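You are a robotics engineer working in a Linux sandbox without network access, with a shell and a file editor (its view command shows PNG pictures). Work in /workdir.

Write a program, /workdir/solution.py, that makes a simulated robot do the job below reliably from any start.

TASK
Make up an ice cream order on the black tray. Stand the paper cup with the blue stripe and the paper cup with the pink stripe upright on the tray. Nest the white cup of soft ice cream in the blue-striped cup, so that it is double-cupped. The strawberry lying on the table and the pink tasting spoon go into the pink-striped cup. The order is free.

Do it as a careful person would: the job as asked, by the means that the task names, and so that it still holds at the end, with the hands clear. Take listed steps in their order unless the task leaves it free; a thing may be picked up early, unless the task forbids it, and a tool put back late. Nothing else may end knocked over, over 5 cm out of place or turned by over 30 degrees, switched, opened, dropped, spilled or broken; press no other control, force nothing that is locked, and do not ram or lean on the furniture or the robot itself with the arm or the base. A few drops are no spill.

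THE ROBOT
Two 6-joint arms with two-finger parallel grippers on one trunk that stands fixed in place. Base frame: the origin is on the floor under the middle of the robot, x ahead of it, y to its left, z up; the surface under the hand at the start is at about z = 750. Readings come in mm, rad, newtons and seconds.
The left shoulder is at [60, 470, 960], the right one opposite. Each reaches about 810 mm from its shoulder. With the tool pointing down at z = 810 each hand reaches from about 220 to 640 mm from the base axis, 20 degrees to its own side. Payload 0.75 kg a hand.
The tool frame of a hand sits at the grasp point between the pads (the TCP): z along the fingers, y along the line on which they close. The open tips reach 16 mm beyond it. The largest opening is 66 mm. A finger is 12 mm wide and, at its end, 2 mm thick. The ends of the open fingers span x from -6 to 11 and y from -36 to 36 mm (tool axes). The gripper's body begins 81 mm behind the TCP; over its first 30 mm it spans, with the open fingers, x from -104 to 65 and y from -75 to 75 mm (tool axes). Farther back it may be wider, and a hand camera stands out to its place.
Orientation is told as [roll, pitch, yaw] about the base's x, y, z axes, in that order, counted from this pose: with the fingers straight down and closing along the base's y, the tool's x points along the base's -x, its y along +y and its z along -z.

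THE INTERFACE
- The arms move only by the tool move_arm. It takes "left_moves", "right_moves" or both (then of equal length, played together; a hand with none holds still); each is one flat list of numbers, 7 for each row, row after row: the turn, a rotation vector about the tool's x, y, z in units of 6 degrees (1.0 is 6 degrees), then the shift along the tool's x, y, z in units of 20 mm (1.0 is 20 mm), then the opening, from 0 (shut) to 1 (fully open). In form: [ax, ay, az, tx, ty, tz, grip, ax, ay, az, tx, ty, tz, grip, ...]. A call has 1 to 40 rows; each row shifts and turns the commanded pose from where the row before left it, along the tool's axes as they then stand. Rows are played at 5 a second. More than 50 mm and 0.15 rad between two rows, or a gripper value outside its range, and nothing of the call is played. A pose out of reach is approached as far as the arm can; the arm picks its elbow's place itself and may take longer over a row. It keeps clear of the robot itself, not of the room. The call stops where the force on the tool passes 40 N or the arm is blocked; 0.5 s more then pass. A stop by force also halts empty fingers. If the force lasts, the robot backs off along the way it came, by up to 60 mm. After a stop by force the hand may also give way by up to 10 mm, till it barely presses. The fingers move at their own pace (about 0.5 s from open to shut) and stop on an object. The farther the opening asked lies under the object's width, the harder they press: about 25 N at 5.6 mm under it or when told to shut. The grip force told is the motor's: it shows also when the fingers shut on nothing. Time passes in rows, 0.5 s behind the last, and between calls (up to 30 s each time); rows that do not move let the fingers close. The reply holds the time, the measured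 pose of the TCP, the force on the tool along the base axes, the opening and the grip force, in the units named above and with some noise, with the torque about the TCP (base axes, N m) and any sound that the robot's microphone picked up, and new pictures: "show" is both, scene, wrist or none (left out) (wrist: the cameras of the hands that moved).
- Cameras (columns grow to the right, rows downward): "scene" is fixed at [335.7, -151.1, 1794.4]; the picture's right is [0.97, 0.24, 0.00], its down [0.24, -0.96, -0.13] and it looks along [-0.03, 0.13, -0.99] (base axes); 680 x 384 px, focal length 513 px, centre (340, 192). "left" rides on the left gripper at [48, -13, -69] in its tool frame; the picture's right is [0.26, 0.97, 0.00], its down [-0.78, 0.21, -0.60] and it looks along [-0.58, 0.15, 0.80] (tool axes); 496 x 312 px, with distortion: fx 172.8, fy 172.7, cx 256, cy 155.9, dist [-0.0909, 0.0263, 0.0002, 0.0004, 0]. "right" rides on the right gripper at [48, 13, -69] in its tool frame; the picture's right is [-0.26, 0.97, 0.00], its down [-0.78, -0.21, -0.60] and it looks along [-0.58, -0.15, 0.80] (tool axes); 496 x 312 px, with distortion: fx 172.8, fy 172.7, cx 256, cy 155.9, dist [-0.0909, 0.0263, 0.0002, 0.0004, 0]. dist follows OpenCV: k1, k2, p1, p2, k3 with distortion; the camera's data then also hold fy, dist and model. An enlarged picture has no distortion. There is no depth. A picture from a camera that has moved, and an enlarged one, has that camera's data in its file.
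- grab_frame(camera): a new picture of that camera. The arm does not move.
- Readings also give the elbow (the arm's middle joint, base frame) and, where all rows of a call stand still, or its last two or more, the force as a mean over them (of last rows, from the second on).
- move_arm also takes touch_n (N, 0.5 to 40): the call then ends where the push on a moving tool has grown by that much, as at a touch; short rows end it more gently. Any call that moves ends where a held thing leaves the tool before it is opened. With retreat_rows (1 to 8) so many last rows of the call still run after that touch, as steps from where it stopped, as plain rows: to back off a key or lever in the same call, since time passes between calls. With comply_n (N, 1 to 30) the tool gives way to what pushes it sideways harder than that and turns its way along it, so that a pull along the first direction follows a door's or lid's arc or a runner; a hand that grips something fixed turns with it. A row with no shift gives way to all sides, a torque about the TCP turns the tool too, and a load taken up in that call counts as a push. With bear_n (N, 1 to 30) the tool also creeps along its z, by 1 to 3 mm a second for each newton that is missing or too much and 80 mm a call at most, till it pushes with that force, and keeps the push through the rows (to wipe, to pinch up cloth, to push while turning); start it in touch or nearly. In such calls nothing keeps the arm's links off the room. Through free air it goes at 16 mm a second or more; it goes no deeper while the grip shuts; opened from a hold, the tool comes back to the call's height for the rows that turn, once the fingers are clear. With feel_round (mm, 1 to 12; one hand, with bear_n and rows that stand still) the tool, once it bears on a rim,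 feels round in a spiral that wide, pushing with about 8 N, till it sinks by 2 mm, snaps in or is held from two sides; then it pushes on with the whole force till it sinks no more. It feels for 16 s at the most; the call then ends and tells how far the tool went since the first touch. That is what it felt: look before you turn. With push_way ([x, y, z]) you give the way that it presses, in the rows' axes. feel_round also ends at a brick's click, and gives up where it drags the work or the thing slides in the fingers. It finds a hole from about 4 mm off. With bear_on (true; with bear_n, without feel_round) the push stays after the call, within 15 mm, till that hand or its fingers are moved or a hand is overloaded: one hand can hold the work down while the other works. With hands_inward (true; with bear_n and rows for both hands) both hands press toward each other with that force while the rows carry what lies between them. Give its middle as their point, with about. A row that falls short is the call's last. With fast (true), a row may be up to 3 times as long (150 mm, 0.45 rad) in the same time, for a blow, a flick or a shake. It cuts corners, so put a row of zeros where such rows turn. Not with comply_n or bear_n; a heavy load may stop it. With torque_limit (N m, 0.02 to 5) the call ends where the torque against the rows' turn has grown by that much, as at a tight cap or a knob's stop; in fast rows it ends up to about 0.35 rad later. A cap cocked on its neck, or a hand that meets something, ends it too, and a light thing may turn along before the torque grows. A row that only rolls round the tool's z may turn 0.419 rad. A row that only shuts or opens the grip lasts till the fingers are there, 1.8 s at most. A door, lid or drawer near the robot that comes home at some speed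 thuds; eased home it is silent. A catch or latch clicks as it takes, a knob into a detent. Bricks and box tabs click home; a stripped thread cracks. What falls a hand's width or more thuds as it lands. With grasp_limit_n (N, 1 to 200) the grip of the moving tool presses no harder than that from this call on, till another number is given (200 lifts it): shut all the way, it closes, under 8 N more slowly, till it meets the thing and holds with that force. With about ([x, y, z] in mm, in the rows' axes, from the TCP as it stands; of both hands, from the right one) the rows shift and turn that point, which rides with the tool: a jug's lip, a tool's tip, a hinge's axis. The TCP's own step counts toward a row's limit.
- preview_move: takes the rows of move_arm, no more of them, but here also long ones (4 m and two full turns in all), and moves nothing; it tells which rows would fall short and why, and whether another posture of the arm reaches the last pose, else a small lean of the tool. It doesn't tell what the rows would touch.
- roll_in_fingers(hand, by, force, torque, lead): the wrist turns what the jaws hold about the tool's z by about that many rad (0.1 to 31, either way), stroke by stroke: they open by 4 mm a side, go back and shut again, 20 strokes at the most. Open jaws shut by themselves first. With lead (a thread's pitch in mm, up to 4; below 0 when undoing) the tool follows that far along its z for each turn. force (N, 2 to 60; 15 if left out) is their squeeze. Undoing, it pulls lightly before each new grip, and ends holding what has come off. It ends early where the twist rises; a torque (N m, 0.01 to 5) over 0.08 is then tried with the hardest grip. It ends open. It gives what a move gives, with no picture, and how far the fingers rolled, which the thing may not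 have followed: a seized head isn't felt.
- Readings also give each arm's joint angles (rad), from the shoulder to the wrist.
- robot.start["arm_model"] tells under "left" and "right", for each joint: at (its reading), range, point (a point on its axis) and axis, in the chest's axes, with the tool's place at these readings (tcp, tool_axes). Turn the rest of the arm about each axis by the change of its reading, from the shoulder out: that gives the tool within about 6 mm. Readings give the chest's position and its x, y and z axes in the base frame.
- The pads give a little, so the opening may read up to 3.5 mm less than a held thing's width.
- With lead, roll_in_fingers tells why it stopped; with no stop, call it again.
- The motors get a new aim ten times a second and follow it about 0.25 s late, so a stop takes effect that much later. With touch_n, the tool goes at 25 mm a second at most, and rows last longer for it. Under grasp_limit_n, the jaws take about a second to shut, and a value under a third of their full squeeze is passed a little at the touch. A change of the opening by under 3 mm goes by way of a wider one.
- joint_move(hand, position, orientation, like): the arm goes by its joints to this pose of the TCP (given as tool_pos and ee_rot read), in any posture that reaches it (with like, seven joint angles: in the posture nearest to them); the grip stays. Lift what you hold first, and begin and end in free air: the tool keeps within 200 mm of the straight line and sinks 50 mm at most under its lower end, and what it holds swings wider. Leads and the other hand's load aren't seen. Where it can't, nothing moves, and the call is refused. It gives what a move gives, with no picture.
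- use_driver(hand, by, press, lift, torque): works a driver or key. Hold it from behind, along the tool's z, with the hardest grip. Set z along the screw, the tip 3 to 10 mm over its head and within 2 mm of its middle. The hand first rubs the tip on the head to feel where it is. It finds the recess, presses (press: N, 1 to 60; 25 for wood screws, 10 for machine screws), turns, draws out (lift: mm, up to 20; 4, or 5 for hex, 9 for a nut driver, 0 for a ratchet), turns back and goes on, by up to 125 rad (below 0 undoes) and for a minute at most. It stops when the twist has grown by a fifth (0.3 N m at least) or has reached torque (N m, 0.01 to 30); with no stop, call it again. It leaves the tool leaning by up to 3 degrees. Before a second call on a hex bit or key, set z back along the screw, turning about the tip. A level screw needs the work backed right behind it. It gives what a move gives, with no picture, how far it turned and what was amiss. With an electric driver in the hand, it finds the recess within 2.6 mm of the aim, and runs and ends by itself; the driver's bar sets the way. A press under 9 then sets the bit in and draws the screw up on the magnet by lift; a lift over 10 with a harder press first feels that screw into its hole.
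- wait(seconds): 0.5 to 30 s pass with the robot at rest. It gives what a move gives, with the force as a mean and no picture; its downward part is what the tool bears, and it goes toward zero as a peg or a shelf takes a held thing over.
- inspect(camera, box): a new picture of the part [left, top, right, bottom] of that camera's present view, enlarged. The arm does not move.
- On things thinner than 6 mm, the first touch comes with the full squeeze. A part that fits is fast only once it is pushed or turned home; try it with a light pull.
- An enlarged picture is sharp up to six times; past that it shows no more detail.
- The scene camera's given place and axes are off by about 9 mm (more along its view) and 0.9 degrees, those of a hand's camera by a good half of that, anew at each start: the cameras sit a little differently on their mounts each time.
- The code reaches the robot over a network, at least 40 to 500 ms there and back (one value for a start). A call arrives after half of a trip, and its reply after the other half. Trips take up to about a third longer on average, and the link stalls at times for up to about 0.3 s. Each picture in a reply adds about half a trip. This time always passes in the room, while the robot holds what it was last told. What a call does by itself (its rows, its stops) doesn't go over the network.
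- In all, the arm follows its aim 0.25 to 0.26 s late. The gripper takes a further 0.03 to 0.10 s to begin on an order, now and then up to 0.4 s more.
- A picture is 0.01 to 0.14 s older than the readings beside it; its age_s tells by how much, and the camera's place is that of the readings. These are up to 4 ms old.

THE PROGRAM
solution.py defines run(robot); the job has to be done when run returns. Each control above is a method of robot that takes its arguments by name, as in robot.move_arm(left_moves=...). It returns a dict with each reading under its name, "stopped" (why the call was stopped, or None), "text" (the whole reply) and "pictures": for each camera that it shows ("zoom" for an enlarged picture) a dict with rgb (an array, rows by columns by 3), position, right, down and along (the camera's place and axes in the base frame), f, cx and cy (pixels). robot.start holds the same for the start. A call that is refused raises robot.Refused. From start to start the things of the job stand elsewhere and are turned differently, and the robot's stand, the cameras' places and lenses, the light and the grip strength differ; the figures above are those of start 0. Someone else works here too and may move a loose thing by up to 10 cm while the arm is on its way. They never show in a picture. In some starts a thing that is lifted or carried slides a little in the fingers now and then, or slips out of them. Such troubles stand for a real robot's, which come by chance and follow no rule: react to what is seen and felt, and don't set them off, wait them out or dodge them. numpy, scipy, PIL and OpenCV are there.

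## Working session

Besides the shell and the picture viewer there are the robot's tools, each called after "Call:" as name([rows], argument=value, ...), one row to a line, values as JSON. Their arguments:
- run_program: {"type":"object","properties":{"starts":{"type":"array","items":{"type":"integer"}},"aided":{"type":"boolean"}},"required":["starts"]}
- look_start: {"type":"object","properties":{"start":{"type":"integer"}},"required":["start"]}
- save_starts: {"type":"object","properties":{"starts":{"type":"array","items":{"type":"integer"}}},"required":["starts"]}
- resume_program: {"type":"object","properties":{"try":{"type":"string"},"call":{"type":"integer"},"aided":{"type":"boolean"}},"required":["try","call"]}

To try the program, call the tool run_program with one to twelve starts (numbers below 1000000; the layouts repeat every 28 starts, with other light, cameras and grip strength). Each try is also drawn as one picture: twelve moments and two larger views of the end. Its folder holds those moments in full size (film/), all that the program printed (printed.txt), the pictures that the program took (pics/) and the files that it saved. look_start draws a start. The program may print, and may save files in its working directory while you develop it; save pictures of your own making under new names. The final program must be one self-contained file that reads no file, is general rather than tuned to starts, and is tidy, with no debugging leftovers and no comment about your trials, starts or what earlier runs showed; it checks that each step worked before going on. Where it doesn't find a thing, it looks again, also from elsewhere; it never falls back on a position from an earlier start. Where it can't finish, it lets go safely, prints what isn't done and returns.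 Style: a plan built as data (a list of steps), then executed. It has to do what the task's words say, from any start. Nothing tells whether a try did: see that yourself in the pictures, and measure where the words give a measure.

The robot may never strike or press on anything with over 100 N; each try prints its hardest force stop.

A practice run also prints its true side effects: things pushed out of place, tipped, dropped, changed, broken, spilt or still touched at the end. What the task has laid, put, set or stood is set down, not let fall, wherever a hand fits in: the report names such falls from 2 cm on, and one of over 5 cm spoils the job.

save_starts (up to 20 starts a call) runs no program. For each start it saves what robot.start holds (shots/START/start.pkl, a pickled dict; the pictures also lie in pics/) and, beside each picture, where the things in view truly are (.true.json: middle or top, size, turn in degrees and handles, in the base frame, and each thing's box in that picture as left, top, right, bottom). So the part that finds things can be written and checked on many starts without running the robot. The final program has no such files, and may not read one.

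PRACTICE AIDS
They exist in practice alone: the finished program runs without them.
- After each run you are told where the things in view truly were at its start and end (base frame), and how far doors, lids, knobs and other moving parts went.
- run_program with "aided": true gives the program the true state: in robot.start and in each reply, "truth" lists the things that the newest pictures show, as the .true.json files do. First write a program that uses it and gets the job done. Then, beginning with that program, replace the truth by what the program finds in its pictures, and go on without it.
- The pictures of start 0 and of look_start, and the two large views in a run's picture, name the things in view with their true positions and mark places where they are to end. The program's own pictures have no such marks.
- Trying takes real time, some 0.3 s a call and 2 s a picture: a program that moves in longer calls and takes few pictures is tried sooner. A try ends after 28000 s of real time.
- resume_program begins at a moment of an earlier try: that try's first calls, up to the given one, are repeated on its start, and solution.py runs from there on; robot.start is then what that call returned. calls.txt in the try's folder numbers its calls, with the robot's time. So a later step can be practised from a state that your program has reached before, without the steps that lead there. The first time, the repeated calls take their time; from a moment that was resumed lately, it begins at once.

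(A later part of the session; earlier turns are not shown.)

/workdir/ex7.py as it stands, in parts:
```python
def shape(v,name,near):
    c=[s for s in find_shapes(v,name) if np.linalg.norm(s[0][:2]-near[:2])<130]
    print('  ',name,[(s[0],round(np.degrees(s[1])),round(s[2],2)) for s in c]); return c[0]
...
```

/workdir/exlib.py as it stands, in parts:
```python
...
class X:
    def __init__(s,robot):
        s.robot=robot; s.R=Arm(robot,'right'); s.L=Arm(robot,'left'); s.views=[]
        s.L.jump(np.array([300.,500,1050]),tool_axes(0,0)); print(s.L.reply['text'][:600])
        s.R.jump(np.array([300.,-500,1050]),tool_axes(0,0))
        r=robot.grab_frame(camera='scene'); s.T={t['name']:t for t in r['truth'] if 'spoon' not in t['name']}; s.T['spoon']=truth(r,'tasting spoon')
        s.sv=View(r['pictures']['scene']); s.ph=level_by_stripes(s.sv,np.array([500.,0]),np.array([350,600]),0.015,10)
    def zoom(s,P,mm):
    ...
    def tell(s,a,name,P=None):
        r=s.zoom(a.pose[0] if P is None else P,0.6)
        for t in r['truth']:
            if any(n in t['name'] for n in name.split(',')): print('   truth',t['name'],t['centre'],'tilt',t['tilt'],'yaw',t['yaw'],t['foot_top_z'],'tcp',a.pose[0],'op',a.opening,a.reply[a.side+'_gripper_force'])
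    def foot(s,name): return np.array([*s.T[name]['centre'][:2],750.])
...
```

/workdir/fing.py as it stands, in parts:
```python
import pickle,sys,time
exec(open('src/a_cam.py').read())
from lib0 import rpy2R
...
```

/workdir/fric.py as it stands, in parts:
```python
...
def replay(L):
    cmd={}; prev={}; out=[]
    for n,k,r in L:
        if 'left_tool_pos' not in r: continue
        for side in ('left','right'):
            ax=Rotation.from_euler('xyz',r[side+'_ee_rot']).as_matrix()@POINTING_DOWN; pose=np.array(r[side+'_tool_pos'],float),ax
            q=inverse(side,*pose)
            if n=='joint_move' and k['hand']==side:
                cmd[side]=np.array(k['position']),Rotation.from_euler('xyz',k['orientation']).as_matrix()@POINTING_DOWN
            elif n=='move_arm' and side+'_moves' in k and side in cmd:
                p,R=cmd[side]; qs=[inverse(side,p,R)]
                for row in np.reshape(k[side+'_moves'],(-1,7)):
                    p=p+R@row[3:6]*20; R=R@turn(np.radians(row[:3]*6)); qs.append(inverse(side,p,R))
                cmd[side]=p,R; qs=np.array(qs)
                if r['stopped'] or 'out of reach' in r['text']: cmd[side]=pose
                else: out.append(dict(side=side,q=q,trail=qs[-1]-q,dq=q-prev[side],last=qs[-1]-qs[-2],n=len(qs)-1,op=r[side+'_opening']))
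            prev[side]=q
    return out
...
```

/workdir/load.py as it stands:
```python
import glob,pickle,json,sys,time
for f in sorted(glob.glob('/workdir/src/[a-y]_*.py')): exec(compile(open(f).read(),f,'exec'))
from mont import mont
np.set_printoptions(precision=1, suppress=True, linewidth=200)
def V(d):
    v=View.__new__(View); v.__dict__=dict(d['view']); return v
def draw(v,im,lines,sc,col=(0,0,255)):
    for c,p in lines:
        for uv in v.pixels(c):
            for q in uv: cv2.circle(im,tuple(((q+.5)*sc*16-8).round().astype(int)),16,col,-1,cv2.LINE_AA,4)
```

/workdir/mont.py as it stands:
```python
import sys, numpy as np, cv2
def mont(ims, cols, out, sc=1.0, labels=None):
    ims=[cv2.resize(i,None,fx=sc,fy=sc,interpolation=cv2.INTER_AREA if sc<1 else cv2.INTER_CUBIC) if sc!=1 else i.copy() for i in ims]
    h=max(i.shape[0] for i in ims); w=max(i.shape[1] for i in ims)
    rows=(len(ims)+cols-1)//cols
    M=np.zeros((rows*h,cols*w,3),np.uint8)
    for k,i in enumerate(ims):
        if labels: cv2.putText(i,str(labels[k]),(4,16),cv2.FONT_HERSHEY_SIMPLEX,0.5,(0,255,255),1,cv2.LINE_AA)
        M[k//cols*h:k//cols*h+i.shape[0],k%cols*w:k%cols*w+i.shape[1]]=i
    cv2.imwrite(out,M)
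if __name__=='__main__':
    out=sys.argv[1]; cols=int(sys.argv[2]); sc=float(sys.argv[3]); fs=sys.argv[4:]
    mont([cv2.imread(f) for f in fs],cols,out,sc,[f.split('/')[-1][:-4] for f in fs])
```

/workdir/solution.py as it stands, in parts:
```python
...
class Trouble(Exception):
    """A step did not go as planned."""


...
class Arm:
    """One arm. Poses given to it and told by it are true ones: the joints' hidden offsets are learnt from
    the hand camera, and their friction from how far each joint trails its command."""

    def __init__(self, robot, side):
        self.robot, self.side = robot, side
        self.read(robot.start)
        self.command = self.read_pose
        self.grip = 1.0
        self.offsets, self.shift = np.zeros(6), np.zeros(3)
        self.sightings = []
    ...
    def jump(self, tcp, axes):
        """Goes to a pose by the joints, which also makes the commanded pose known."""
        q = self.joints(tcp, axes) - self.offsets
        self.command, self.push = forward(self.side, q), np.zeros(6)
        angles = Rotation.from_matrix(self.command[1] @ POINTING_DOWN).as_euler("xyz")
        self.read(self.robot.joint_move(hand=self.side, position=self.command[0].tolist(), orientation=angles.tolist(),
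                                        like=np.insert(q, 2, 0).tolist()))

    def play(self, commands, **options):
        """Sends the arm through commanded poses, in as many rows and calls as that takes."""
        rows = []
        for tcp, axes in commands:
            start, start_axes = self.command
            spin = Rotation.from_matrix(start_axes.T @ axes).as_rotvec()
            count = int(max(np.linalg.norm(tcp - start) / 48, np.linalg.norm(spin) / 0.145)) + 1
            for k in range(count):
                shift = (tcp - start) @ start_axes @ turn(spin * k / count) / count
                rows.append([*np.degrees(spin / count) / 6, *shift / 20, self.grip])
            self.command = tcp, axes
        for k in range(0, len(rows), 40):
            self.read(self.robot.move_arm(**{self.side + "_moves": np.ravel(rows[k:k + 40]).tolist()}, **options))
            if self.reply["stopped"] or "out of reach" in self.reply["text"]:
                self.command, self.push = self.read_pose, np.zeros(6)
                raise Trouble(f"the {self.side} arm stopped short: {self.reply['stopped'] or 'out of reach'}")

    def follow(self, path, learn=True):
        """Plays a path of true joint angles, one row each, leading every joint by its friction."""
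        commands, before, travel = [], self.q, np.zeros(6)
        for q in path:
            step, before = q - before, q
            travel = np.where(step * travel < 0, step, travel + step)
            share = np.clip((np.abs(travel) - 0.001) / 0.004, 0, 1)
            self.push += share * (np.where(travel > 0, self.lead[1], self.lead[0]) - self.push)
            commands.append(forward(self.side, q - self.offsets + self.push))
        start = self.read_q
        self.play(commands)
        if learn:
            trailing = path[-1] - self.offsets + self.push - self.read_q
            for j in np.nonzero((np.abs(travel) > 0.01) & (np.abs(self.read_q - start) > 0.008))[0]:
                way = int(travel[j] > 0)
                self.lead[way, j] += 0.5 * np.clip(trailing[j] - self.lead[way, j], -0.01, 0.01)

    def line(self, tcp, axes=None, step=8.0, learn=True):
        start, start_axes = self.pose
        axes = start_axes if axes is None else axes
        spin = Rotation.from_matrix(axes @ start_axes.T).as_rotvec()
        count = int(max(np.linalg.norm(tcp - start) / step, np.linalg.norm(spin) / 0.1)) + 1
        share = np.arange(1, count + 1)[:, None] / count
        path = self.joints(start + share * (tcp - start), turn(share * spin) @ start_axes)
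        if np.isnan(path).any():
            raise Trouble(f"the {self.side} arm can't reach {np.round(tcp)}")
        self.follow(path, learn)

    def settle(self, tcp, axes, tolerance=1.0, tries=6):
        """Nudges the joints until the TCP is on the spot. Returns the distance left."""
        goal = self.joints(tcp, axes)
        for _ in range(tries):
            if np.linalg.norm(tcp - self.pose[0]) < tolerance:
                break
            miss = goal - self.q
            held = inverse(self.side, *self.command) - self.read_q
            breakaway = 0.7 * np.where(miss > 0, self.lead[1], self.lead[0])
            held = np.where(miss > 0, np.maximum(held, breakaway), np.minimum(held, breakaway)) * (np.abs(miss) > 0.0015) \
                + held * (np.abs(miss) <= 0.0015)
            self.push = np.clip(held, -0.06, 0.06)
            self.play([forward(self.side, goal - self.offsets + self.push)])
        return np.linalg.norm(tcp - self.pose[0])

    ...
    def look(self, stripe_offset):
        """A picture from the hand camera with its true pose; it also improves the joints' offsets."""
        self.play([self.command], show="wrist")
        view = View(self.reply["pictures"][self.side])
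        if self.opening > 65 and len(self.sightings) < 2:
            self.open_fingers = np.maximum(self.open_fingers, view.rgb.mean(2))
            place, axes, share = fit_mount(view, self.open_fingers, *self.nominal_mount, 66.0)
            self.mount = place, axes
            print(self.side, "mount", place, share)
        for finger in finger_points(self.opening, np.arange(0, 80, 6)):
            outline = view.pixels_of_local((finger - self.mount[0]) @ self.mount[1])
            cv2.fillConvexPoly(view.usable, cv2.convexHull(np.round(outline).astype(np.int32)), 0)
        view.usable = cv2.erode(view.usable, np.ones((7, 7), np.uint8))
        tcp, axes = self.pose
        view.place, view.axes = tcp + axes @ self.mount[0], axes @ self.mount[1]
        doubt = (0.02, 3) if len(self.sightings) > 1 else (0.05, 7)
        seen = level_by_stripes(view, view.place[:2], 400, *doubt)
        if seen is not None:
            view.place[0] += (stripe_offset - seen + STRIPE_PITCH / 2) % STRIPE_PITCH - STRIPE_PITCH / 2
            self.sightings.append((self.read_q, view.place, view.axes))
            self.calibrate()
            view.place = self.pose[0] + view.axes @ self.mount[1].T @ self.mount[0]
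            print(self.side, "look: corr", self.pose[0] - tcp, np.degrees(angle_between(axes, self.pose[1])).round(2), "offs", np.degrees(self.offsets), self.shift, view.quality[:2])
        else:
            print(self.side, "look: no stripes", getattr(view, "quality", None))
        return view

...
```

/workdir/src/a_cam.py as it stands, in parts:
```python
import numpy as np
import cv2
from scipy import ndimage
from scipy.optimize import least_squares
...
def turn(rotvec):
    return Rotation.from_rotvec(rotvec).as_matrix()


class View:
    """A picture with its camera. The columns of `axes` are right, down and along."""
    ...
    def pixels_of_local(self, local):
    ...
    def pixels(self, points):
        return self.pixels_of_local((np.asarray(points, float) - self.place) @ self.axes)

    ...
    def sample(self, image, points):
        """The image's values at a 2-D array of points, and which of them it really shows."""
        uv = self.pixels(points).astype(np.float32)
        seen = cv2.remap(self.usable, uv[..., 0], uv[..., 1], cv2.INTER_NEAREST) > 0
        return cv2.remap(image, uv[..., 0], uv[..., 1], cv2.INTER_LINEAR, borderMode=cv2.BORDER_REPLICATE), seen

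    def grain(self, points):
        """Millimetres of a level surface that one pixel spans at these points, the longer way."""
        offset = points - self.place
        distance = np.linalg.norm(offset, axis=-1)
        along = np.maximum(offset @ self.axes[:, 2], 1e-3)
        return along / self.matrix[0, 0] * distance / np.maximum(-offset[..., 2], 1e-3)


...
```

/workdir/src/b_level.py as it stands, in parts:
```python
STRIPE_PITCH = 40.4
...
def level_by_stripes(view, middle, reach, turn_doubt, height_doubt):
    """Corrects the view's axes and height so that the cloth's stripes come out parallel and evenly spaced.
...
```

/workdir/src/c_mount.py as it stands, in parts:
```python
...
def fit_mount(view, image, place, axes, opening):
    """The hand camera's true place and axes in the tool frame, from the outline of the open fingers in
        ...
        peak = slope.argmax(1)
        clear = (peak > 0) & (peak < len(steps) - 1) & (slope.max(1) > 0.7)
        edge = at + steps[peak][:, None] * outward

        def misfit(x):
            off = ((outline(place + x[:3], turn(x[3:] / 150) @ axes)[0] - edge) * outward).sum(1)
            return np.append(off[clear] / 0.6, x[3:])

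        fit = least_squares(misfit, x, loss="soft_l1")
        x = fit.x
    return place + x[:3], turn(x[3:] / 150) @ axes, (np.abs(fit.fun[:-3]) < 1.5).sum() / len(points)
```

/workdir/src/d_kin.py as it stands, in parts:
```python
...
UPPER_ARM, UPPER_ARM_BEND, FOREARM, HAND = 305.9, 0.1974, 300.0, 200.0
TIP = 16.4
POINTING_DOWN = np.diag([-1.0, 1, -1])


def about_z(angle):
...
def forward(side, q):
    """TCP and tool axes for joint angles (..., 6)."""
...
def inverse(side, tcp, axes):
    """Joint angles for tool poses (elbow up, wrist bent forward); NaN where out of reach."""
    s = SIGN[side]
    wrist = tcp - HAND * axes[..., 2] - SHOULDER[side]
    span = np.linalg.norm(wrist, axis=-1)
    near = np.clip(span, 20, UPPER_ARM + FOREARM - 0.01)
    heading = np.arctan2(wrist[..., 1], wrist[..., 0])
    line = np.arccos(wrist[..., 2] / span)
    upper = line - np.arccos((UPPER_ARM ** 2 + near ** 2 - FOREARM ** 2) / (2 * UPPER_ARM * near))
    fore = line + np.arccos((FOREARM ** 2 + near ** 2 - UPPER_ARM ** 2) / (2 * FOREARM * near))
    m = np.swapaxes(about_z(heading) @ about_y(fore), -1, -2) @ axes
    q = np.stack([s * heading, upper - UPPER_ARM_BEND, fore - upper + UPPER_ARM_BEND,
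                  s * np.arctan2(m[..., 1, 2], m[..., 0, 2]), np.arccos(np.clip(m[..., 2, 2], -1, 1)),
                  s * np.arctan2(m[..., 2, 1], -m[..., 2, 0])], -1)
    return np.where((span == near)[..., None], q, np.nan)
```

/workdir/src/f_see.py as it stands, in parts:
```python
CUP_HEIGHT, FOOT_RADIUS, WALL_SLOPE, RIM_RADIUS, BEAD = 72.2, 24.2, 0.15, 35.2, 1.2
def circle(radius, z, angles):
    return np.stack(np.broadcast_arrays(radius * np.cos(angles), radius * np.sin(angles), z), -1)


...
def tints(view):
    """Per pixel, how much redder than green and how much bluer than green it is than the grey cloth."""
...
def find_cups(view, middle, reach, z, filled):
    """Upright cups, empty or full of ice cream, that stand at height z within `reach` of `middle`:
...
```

```bash
cd /workdir; cp -r src w/src_old; python - <<'E'
import re
s=open('src/a_cam.py').read()
s=s.replace("import numpy as np\nimport cv2\n","import copy\nfrom collections import Counter, namedtuple\n\nimport cv2\nimport numpy as np\n")
s=s.replace('''    def grain(self, points):''','''    def silhouette(self, local):
        """A mask of the pixels that a convex body covers, given its corners in the camera's own axes."""
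        mask = np.zeros_like(self.usable)
        local = local[local[:, 2] > 5]
        if len(local):
            cv2.fillConvexPoly(mask, cv2.convexHull(np.round(self.pixels_of_local(local)).astype(np.int32)), 1)
        return mask > 0

    def covered_by(self, points):
        return self.silhouette((points - self.place) @ self.axes)

    def grain(self, points):''')
open('src/a_cam.py','w').write(s)
s=open('src/b_level.py').read()
s=re.sub(r"    spread = .*\n    view.quality = .*\n","",s)
open('src/b_level.py','w').write(s)
s=open('src/d_kin.py').read()
s=s.replace("TIP = 16.4\n","TIP = 16.4\nTIPS = np.array([2.6, 0, TIP])\nUP = np.array([0, 0, 1.0])\n")
s+='''

def stretch(q):
    """The distance from shoulder to wrist."""
    return np.sqrt(UPPER_ARM ** 2 + FOREARM ** 2 + 2 * UPPER_ARM * FOREARM * np.cos(q[..., 2] - UPPER_ARM_BEND))


def angle_between(a, b):
    return np.arccos(np.clip(((a * b).sum((-1, -2)) - 1) / 2, -1, 1))


def finger_points(opening, backs=np.arange(0, 80, 11)):
    """Points round both fingers' cross-sections at these distances behind the tips, in the tool frame."""
    return np.array([[TIPS + [edge * min(4.8 + 0.385 * back, 30), sign * (opening / 2 + face), -back]
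                      for back in backs for edge in (-1, 0, 1) for face in (0.085 * back, min(2 + 0.39 * back, 24))]
                     for sign in (-1, 1)])


def box_points(low, high):
    sides = [np.linspace(a, b, int((b - a) / 30) + 2) for a, b in zip(low, high)]
    points = np.stack(np.meshgrid(*sides), -1).reshape(-1, 3)
    return points[((points == low) | (points == high)).any(1)]


# The gripper's rail, camera, motor housing and wrist, in the tool frame.
HAND_BODY = np.vstack([box_points((-30, -78, -105), (42, 78, -72)), box_points((42, -25, -95), (70, 25, -70)),
                       box_points((-110, -35, -150), (-60, 35, -100)), box_points((-42, -36, -240), (42, 36, -105))])
'''
open('src/d_kin.py','w').write(s)
E
cat > src/e_arm.py <<'E'
FULLY_OPEN = 66.0


class Trouble(Exception):
    """A step did not go as planned."""


class ForceStop(Trouble):
    """The robot ended a move for the force that it read."""


class Arm:
    """One arm. Poses given to it and told by it are true ones: the joints' hidden offsets are learnt from
    the hand camera, and their friction from how far each joint trails its command."""

    def __init__(self, robot, side):
        self.robot, self.side = robot, side
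        self.read(robot.start)
        self.command, self.width = None, FULLY_OPEN
        self.offsets, self.shift, self.sightings = np.zeros(6), np.zeros(3), []
        self.extra_lead, self.push = np.zeros((2, 6)), np.zeros(6)
        self.held = self.grip = None
        self.camera = View(robot.start["pictures"][side])
        tcp, axes = self.read_pose
        self.nominal_mount = self.mount = (self.camera.place - tcp) @ axes, axes.T @ self.camera.axes
        self.open_fingers = self.camera.rgb.mean(2)

    def read(self, reply):
        axes = Rotation.from_euler("xyz", reply[self.side + "_ee_rot"]).as_matrix() @ POINTING_DOWN
        self.read_pose = np.array(reply[self.side + "_tool_pos"], float), axes
        self.read_q = inverse(self.side, *self.read_pose)
        self.opening, self.squeeze = float(reply[self.side + "_opening"]), float(reply[self.side + "_gripper_force"])
        self.reply = reply

    @property
    def q(self):
        return self.read_q + self.offsets

    @property
    def pose(self):
        tcp, axes = forward(self.side, self.q)
        return tcp + self.shift, axes

    def joints(self, tcp, axes):
        return inverse(self.side, tcp - self.shift, axes)

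    def load(self):
        """The points of what the hand holds, in the tool frame."""
        return (self.held.body - self.grip.tcp) @ self.grip.axes if self.held else np.zeros((0, 3))

    def lead(self, q):
        """How far each joint's command has to lead it, to lower (first row) or raise (second row) its angle."""
        forearm = np.sin(q[1] + q[2])
        weight = 25 * np.sin(q[1] + UPPER_ARM_BEND) + 20 * forearm
        return self.extra_lead + np.array([[-2.5, -12 - weight, -8 - 12 * forearm, -3, -5, -3],
                                           [2.5, 4 - 0.2 * weight, 12 - 9 * forearm, 3, 5, 3]]) / 1000

    def jump(self, tcp, axes):
        """Goes to a pose by the joints, which also makes the commanded pose known."""
        q = self.joints(tcp, axes)
        push = self.lead(q).mean(0)
        command = forward(self.side, q - self.offsets + push)
        angles = Rotation.from_matrix(command[1] @ POINTING_DOWN).as_euler("xyz")
        try:
            self.read(self.robot.joint_move(hand=self.side, position=command[0].tolist(), orientation=angles.tolist(),
                                            like=np.insert(q, 2, 0).tolist()))
        except self.robot.Refused as refusal:
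            raise Trouble(f"the {self.side} arm refused a move: {refusal}")
        self.command, self.push = command, push

    def play(self, commands, **options):
        """Sends the arm through commanded poses, in as many rows and calls as that takes."""
        rows = []
        for tcp, axes in commands:
            start, start_axes = self.command
            spin = Rotation.from_matrix(start_axes.T @ axes).as_rotvec()
            count = int(max(np.linalg.norm(tcp - start) / 48, np.linalg.norm(spin) / 0.145)) + 1
            for k in range(count):
                shift = (tcp - start) @ start_axes @ turn(spin * k / count) / count
                rows.append([*np.degrees(spin / count) / 6, *shift / 20, self.width / FULLY_OPEN])
            self.command = tcp, axes
        for k in range(0, len(rows), 40):
            self.read(self.robot.move_arm(**{self.side + "_moves": np.ravel(rows[k:k + 40]).tolist()}, **options))
            why = self.reply["stopped"] or ("out of reach" in self.reply["text"] and "a pose was out of reach")
            if why:
                self.jump(*self.pose)
                raise (ForceStop if "force" in why else Trouble)(f"the {self.side} arm stopped short: {why}")

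    def follow(self, path, learn=True):
        """Plays a path of true joint angles, one row each, leading every joint by its friction."""
        commands, before, travel = [], self.q, np.zeros(6)
        for q in path:
            step, before, lead = q - before, q, self.lead(q)
            travel = np.where(step * travel < 0, step, travel + step)
            share = np.clip((np.abs(travel) - 0.001) / 0.004, 0, 1)
            self.push += share * (np.where(travel > 0, lead[1], lead[0]) - self.push)
            commands.append(forward(self.side, q - self.offsets + self.push))
        start = self.read_q
        self.play(commands)
        if learn and stretch(self.q) < 560 and self.q[4] > 0.4:
            for j in np.nonzero((np.abs(travel) > 0.015) & (np.abs(self.read_q - start) > 0.008))[0]:
                self.extra_lead[int(travel[j] > 0), j] += 0.3 * np.clip(path[-1, j] - self.q[j], -0.008, 0.008)

    def line(self, tcp, axes, step, learn=True):
        """Moves straight, by `step` mm a row. Near full stretch the joints' friction alone may read as a
        force that stops the arm; there it goes on after a stop."""
        for tries_left in (2, 1, 0):
            start, start_axes = self.pose
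            spin = Rotation.from_matrix(axes @ start_axes.T).as_rotvec()
            count = int(max(np.linalg.norm(tcp - start) / step, np.linalg.norm(spin) / 0.1)) + 1
            share = np.arange(1, count + 1)[:, None] / count
            path = self.joints(start + share * (tcp - start), turn(share * spin) @ start_axes)
            if np.isnan(path).any():
                raise Trouble(f"the {self.side} arm can't reach {np.round(tcp)}")
            try:
                return self.follow(path, learn)
            except ForceStop:
                if not (tries_left and stretch(self.q) > 520):
                    raise

    def settle(self, tcp, axes, tolerance, tries):
        """Nudges the joints until the TCP is on the spot."""
        goal = self.joints(tcp, axes)
        for _ in range(tries):
            if np.isnan(goal).any() or np.linalg.norm(tcp - self.pose[0]) < tolerance:
                break
            miss, lead = goal - self.q, 0.8 * self.lead(goal) + 0.2 * self.lead(goal).mean(0)
            held = inverse(self.side, *self.command) - self.read_q
            needed = np.where(miss > 0, np.maximum(held, lead[1]), np.minimum(held, lead[0]))
            self.push = np.clip(np.where(np.abs(miss) > 0.0015, needed, held), lead[0] - 0.02, lead[1] + 0.02)
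            if np.isnan(self.push).any():
                self.push = lead.mean(0)
            self.play([forward(self.side, goal - self.offsets + self.push)])

    def fingers(self, width, rows=3, **options):
        self.width = min(width, FULLY_OPEN)
        self.play([self.command] * rows, **options)

    def open_view(self, with_load=True):
        """The pixels of the hand camera that neither the fingers nor what they hold hide."""
        hidden = np.zeros_like(self.camera.usable)
        for body in [*finger_points(self.opening), self.load()][:2 + with_load]:
            hidden |= self.camera.silhouette((body - self.mount[0]) @ self.mount[1])
        return 1 - cv2.dilate(hidden, np.ones((7, 7), np.uint8))

    def look(self, stripe_offset):
        """A picture from the hand camera with its true pose; it also improves the joints' offsets."""
        self.play([self.command], show="wrist")
        view = View(self.reply["pictures"][self.side])
        if self.opening > FULLY_OPEN - 1 and len(self.sightings) < 2:
            self.open_fingers = np.maximum(self.open_fingers, view.rgb.mean(2))
            self.mount = fit_mount(view, self.open_fingers, *self.nominal_mount, FULLY_OPEN)
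        view.usable = self.open_view()
        tcp, axes = self.pose
        view.place, view.axes = tcp + axes @ self.mount[0], axes @ self.mount[1]
        doubt = (0.02, 3) if len(self.sightings) > 1 else (0.05, 7)
        seen = level_by_stripes(view, view.place[:2], 400, *doubt)
        if seen is not None and stripe_offset is not None:
            view.place[0] += (stripe_offset - seen + STRIPE_PITCH / 2) % STRIPE_PITCH - STRIPE_PITCH / 2
            self.sightings.append((self.read_q, view.place, view.axes))
            self.calibrate()
            view.place = self.pose[0] + view.axes @ self.mount[1].T @ self.mount[0]
        return view

    def calibrate(self):
        """Fits the joints' offsets to the hand camera's poses; the stripes tell all of a pose but its y."""
        q, places, cameras = (np.array(column) for column in zip(*self.sightings))
        axes = cameras @ self.mount[1].T
        tcps = places - axes @ self.mount[0]
        weights = np.append(np.ones(len(q) - 1), 3)[:, None]

        def misfit(x):
            tcp, model = forward(self.side, q + x[:6])
            off = np.column_stack([(tcp - tcps)[:, ::2] + x[6:], Rotation.from_matrix(
                model @ np.swapaxes(axes, 1, 2)).as_rotvec() / 0.005])
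            return np.concatenate([(off * weights).ravel(), x / [0.008, 0.01, 0.01, 0.05, 0.05, 0.05, 5, 2]])

        x = least_squares(misfit, np.append(self.offsets, self.shift[::2]), loss="soft_l1", f_scale=2, x_scale="jac").x
        self.offsets = x[:6]
        self.shift[::2] += (tcps[-1] - self.pose[0])[::2]
E
python - <<'E'
s=open('/workdir/src/c_mount.py').read()
s=s.replace("""        fit = least_squares(misfit, x, loss="soft_l1")
        x = fit.x
    return place + x[:3], turn(x[3:] / 150) @ axes, (np.abs(fit.fun[:-3]) < 1.5).sum() / len(points)""","""        x = least_squares(misfit, x, loss="soft_l1").x
    return place + x[:3], turn(x[3:] / 150) @ axes""")
open('/workdir/src/c_mount.py','w').write(s)
import pickle,numpy as np
Z=[]
for i in range(28):
    S=pickle.load(open(f'/workdir/shots/{i}/start.pkl','rb')); Z.append([*S['left_tool_pos'],*S['right_tool_pos']])
Z=np.array(Z); print(Z.min(0),Z.max(0))
L=pickle.load(open('/workdir/runs/005_start5/log.pkl','rb'))
for n,k,r in L:
    if n=='inspect': print(k,{a:(b if a!='rgb' else np.shape(b)) for a,b in r['pictures']['zoom'].items()}); break
print({a:(b if a!='rgb' else np.shape(b)) for a,b in L[0][2]['pictures']['scene'].items()})
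E
```

```text
[ 265.8   27.1 1005.7  266.5 -321.4 1005. ] [ 392.8  420.6 1125.9  416.     2.2 1091.5]
{'camera': 'scene', 'box': [202, 177, 343, 257]} {'position': array([ 647.1,  -52.4, 1721.2]), 'right': array([0.1517, 0.9884, 0.    ]), 'down': array([ 0.9201, -0.1412, -0.3654]), 'along': array([-0.3612,  0.0554, -0.9308]), 'f': 1834.9, 'cx': 664.0, 'cy': 72.0, 'age_s': 0.073, 'rgb': (384, 680, 3)}
{'position': array([ 647.1,  -52.4, 1721.2]), 'right': array([0.1517, 0.9884, 0.    ]), 'down': array([ 0.9201, -0.1412, -0.3654]), 'along': array([-0.3612,  0.0554, -0.9308]), 'f': 382.3, 'cx': 340.0, 'cy': 192.0, 'age_s': 0.064, 'rgb': (384, 680, 3)}
```

```bash
cd /workdir; cat > t.py <<'E'
from load import *
H=pickle.load(open('w/hand.pkl','rb'))+pickle.load(open('runs/009_start5/views.pkl','rb'))
np.set_printoptions(precision=2)
zs=np.arange(36,64,2.)
for d in H:
    if not d.get('ok',True): continue
    v=V(d); T=tints(v)
    for t in d['truth']:
        if 'striped' not in t['name']: continue
        f=np.array([*t['centre'][:2],750.]); uv=v.pixels(f+[0,0,50])
        if not(20<uv[0]<476 and 20<uv[1]<292) or np.linalg.norm(f-v.place)>420: continue
        c=find_cups(v,f[:2],24,750,False)
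        if not c or c[0][1]<0.5: continue
        f=c[0][0]; o=v.place-f; fa=np.arctan2(o[1],o[0]); ang=np.degrees(np.arctan2(np.hypot(*o[:2]),o[2]-50))
        P=f+circle((FOOT_RADIUS+WALL_SLOPE*zs)[:,None],zs[:,None],fa+np.linspace(-.5,.5,9)[None])
        val,seen=v.sample(T,P); m=val.mean(1); k=np.abs(m[:,0]).argmax(); on=zs[np.abs(m[:,0])>0.5*abs(m[k,0])]
        print(d['name'],t['name'][:5],'ang',round(ang),'dist',round(np.linalg.norm(o)),'peak',m[k],on.min(),on.max(),seen.mean().round(1))
E
python t.py
```

```text
004_start0 0 left blue  ang 39 dist 395 peak [-0.43  0.3 ] 42.0 52.0 1.0
004_start0 0 left pink  ang 11 dist 332 peak [ 0.02 -0.03] 36.0 48.0 1.0
004_start0 13 left pink  ang 14 dist 233 peak [ 0.03 -0.03] 36.0 62.0 1.0
004_start0 14 left pink  ang 19 dist 182 peak [ 0.03 -0.03] 36.0 62.0 1.0
004_start0 22 left blue  ang 52 dist 289 peak [-0.47  0.31] 42.0 52.0 1.0
004_start0 23 left pink  ang 43 dist 315 peak [0.53 0.16] 42.0 52.0 1.0
004_start0 32 right blue  ang 16 dist 242 peak [-0.04 -0.01] 48.0 62.0 1.0
004_start0 33 right blue  ang 22 dist 189 peak [ 0.02 -0.02] 36.0 62.0 1.0
004_start1 13 left pink  ang 14 dist 229 peak [ 0.02 -0.01] 36.0 62.0 1.0
004_start1 14 left pink  ang 19 dist 178 peak [ 0.02 -0.02] 36.0 58.0 1.0
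004_start1 23 left pink  ang 40 dist 299 peak [0.44 0.17] 42.0 54.0 1.0
004_start1 0 right blue  ang 11 dist 329 peak [ 0.02 -0.03] 36.0 50.0 1.0
004_start1 32 right blue  ang 16 dist 228 peak [ 0.02 -0.02] 36.0 52.0 1.0
004_start1 33 right blue  ang 22 dist 179 peak [ 0.02 -0.02] 36.0 62.0 1.0
005_start5 0 left pink  ang 23 dist 348 peak [0.12 0.02] 36.0 62.0 1.0
005_start5 0 right blue  ang 12 dist 386 peak [ 0.02 -0.03] 36.0 62.0 1.0
005_start5 3 right blue  ang 37 dist 320 peak [-0.35  0.27] 42.0 52.0 1.0
005_start5 37 right blue  ang 37 dist 320 peak [-0.35  0.27] 44.0 52.0 1.0
7 left blue  ang 59 dist 377 peak [-0.42  0.28] 44.0 52.0 1.0
36 left pink  ang 26 dist 230 peak [0.21 0.07] 36.0 56.0 1.0
42 left pink  ang 41 dist 196 peak [0.52 0.19] 42.0 52.0 1.0
```

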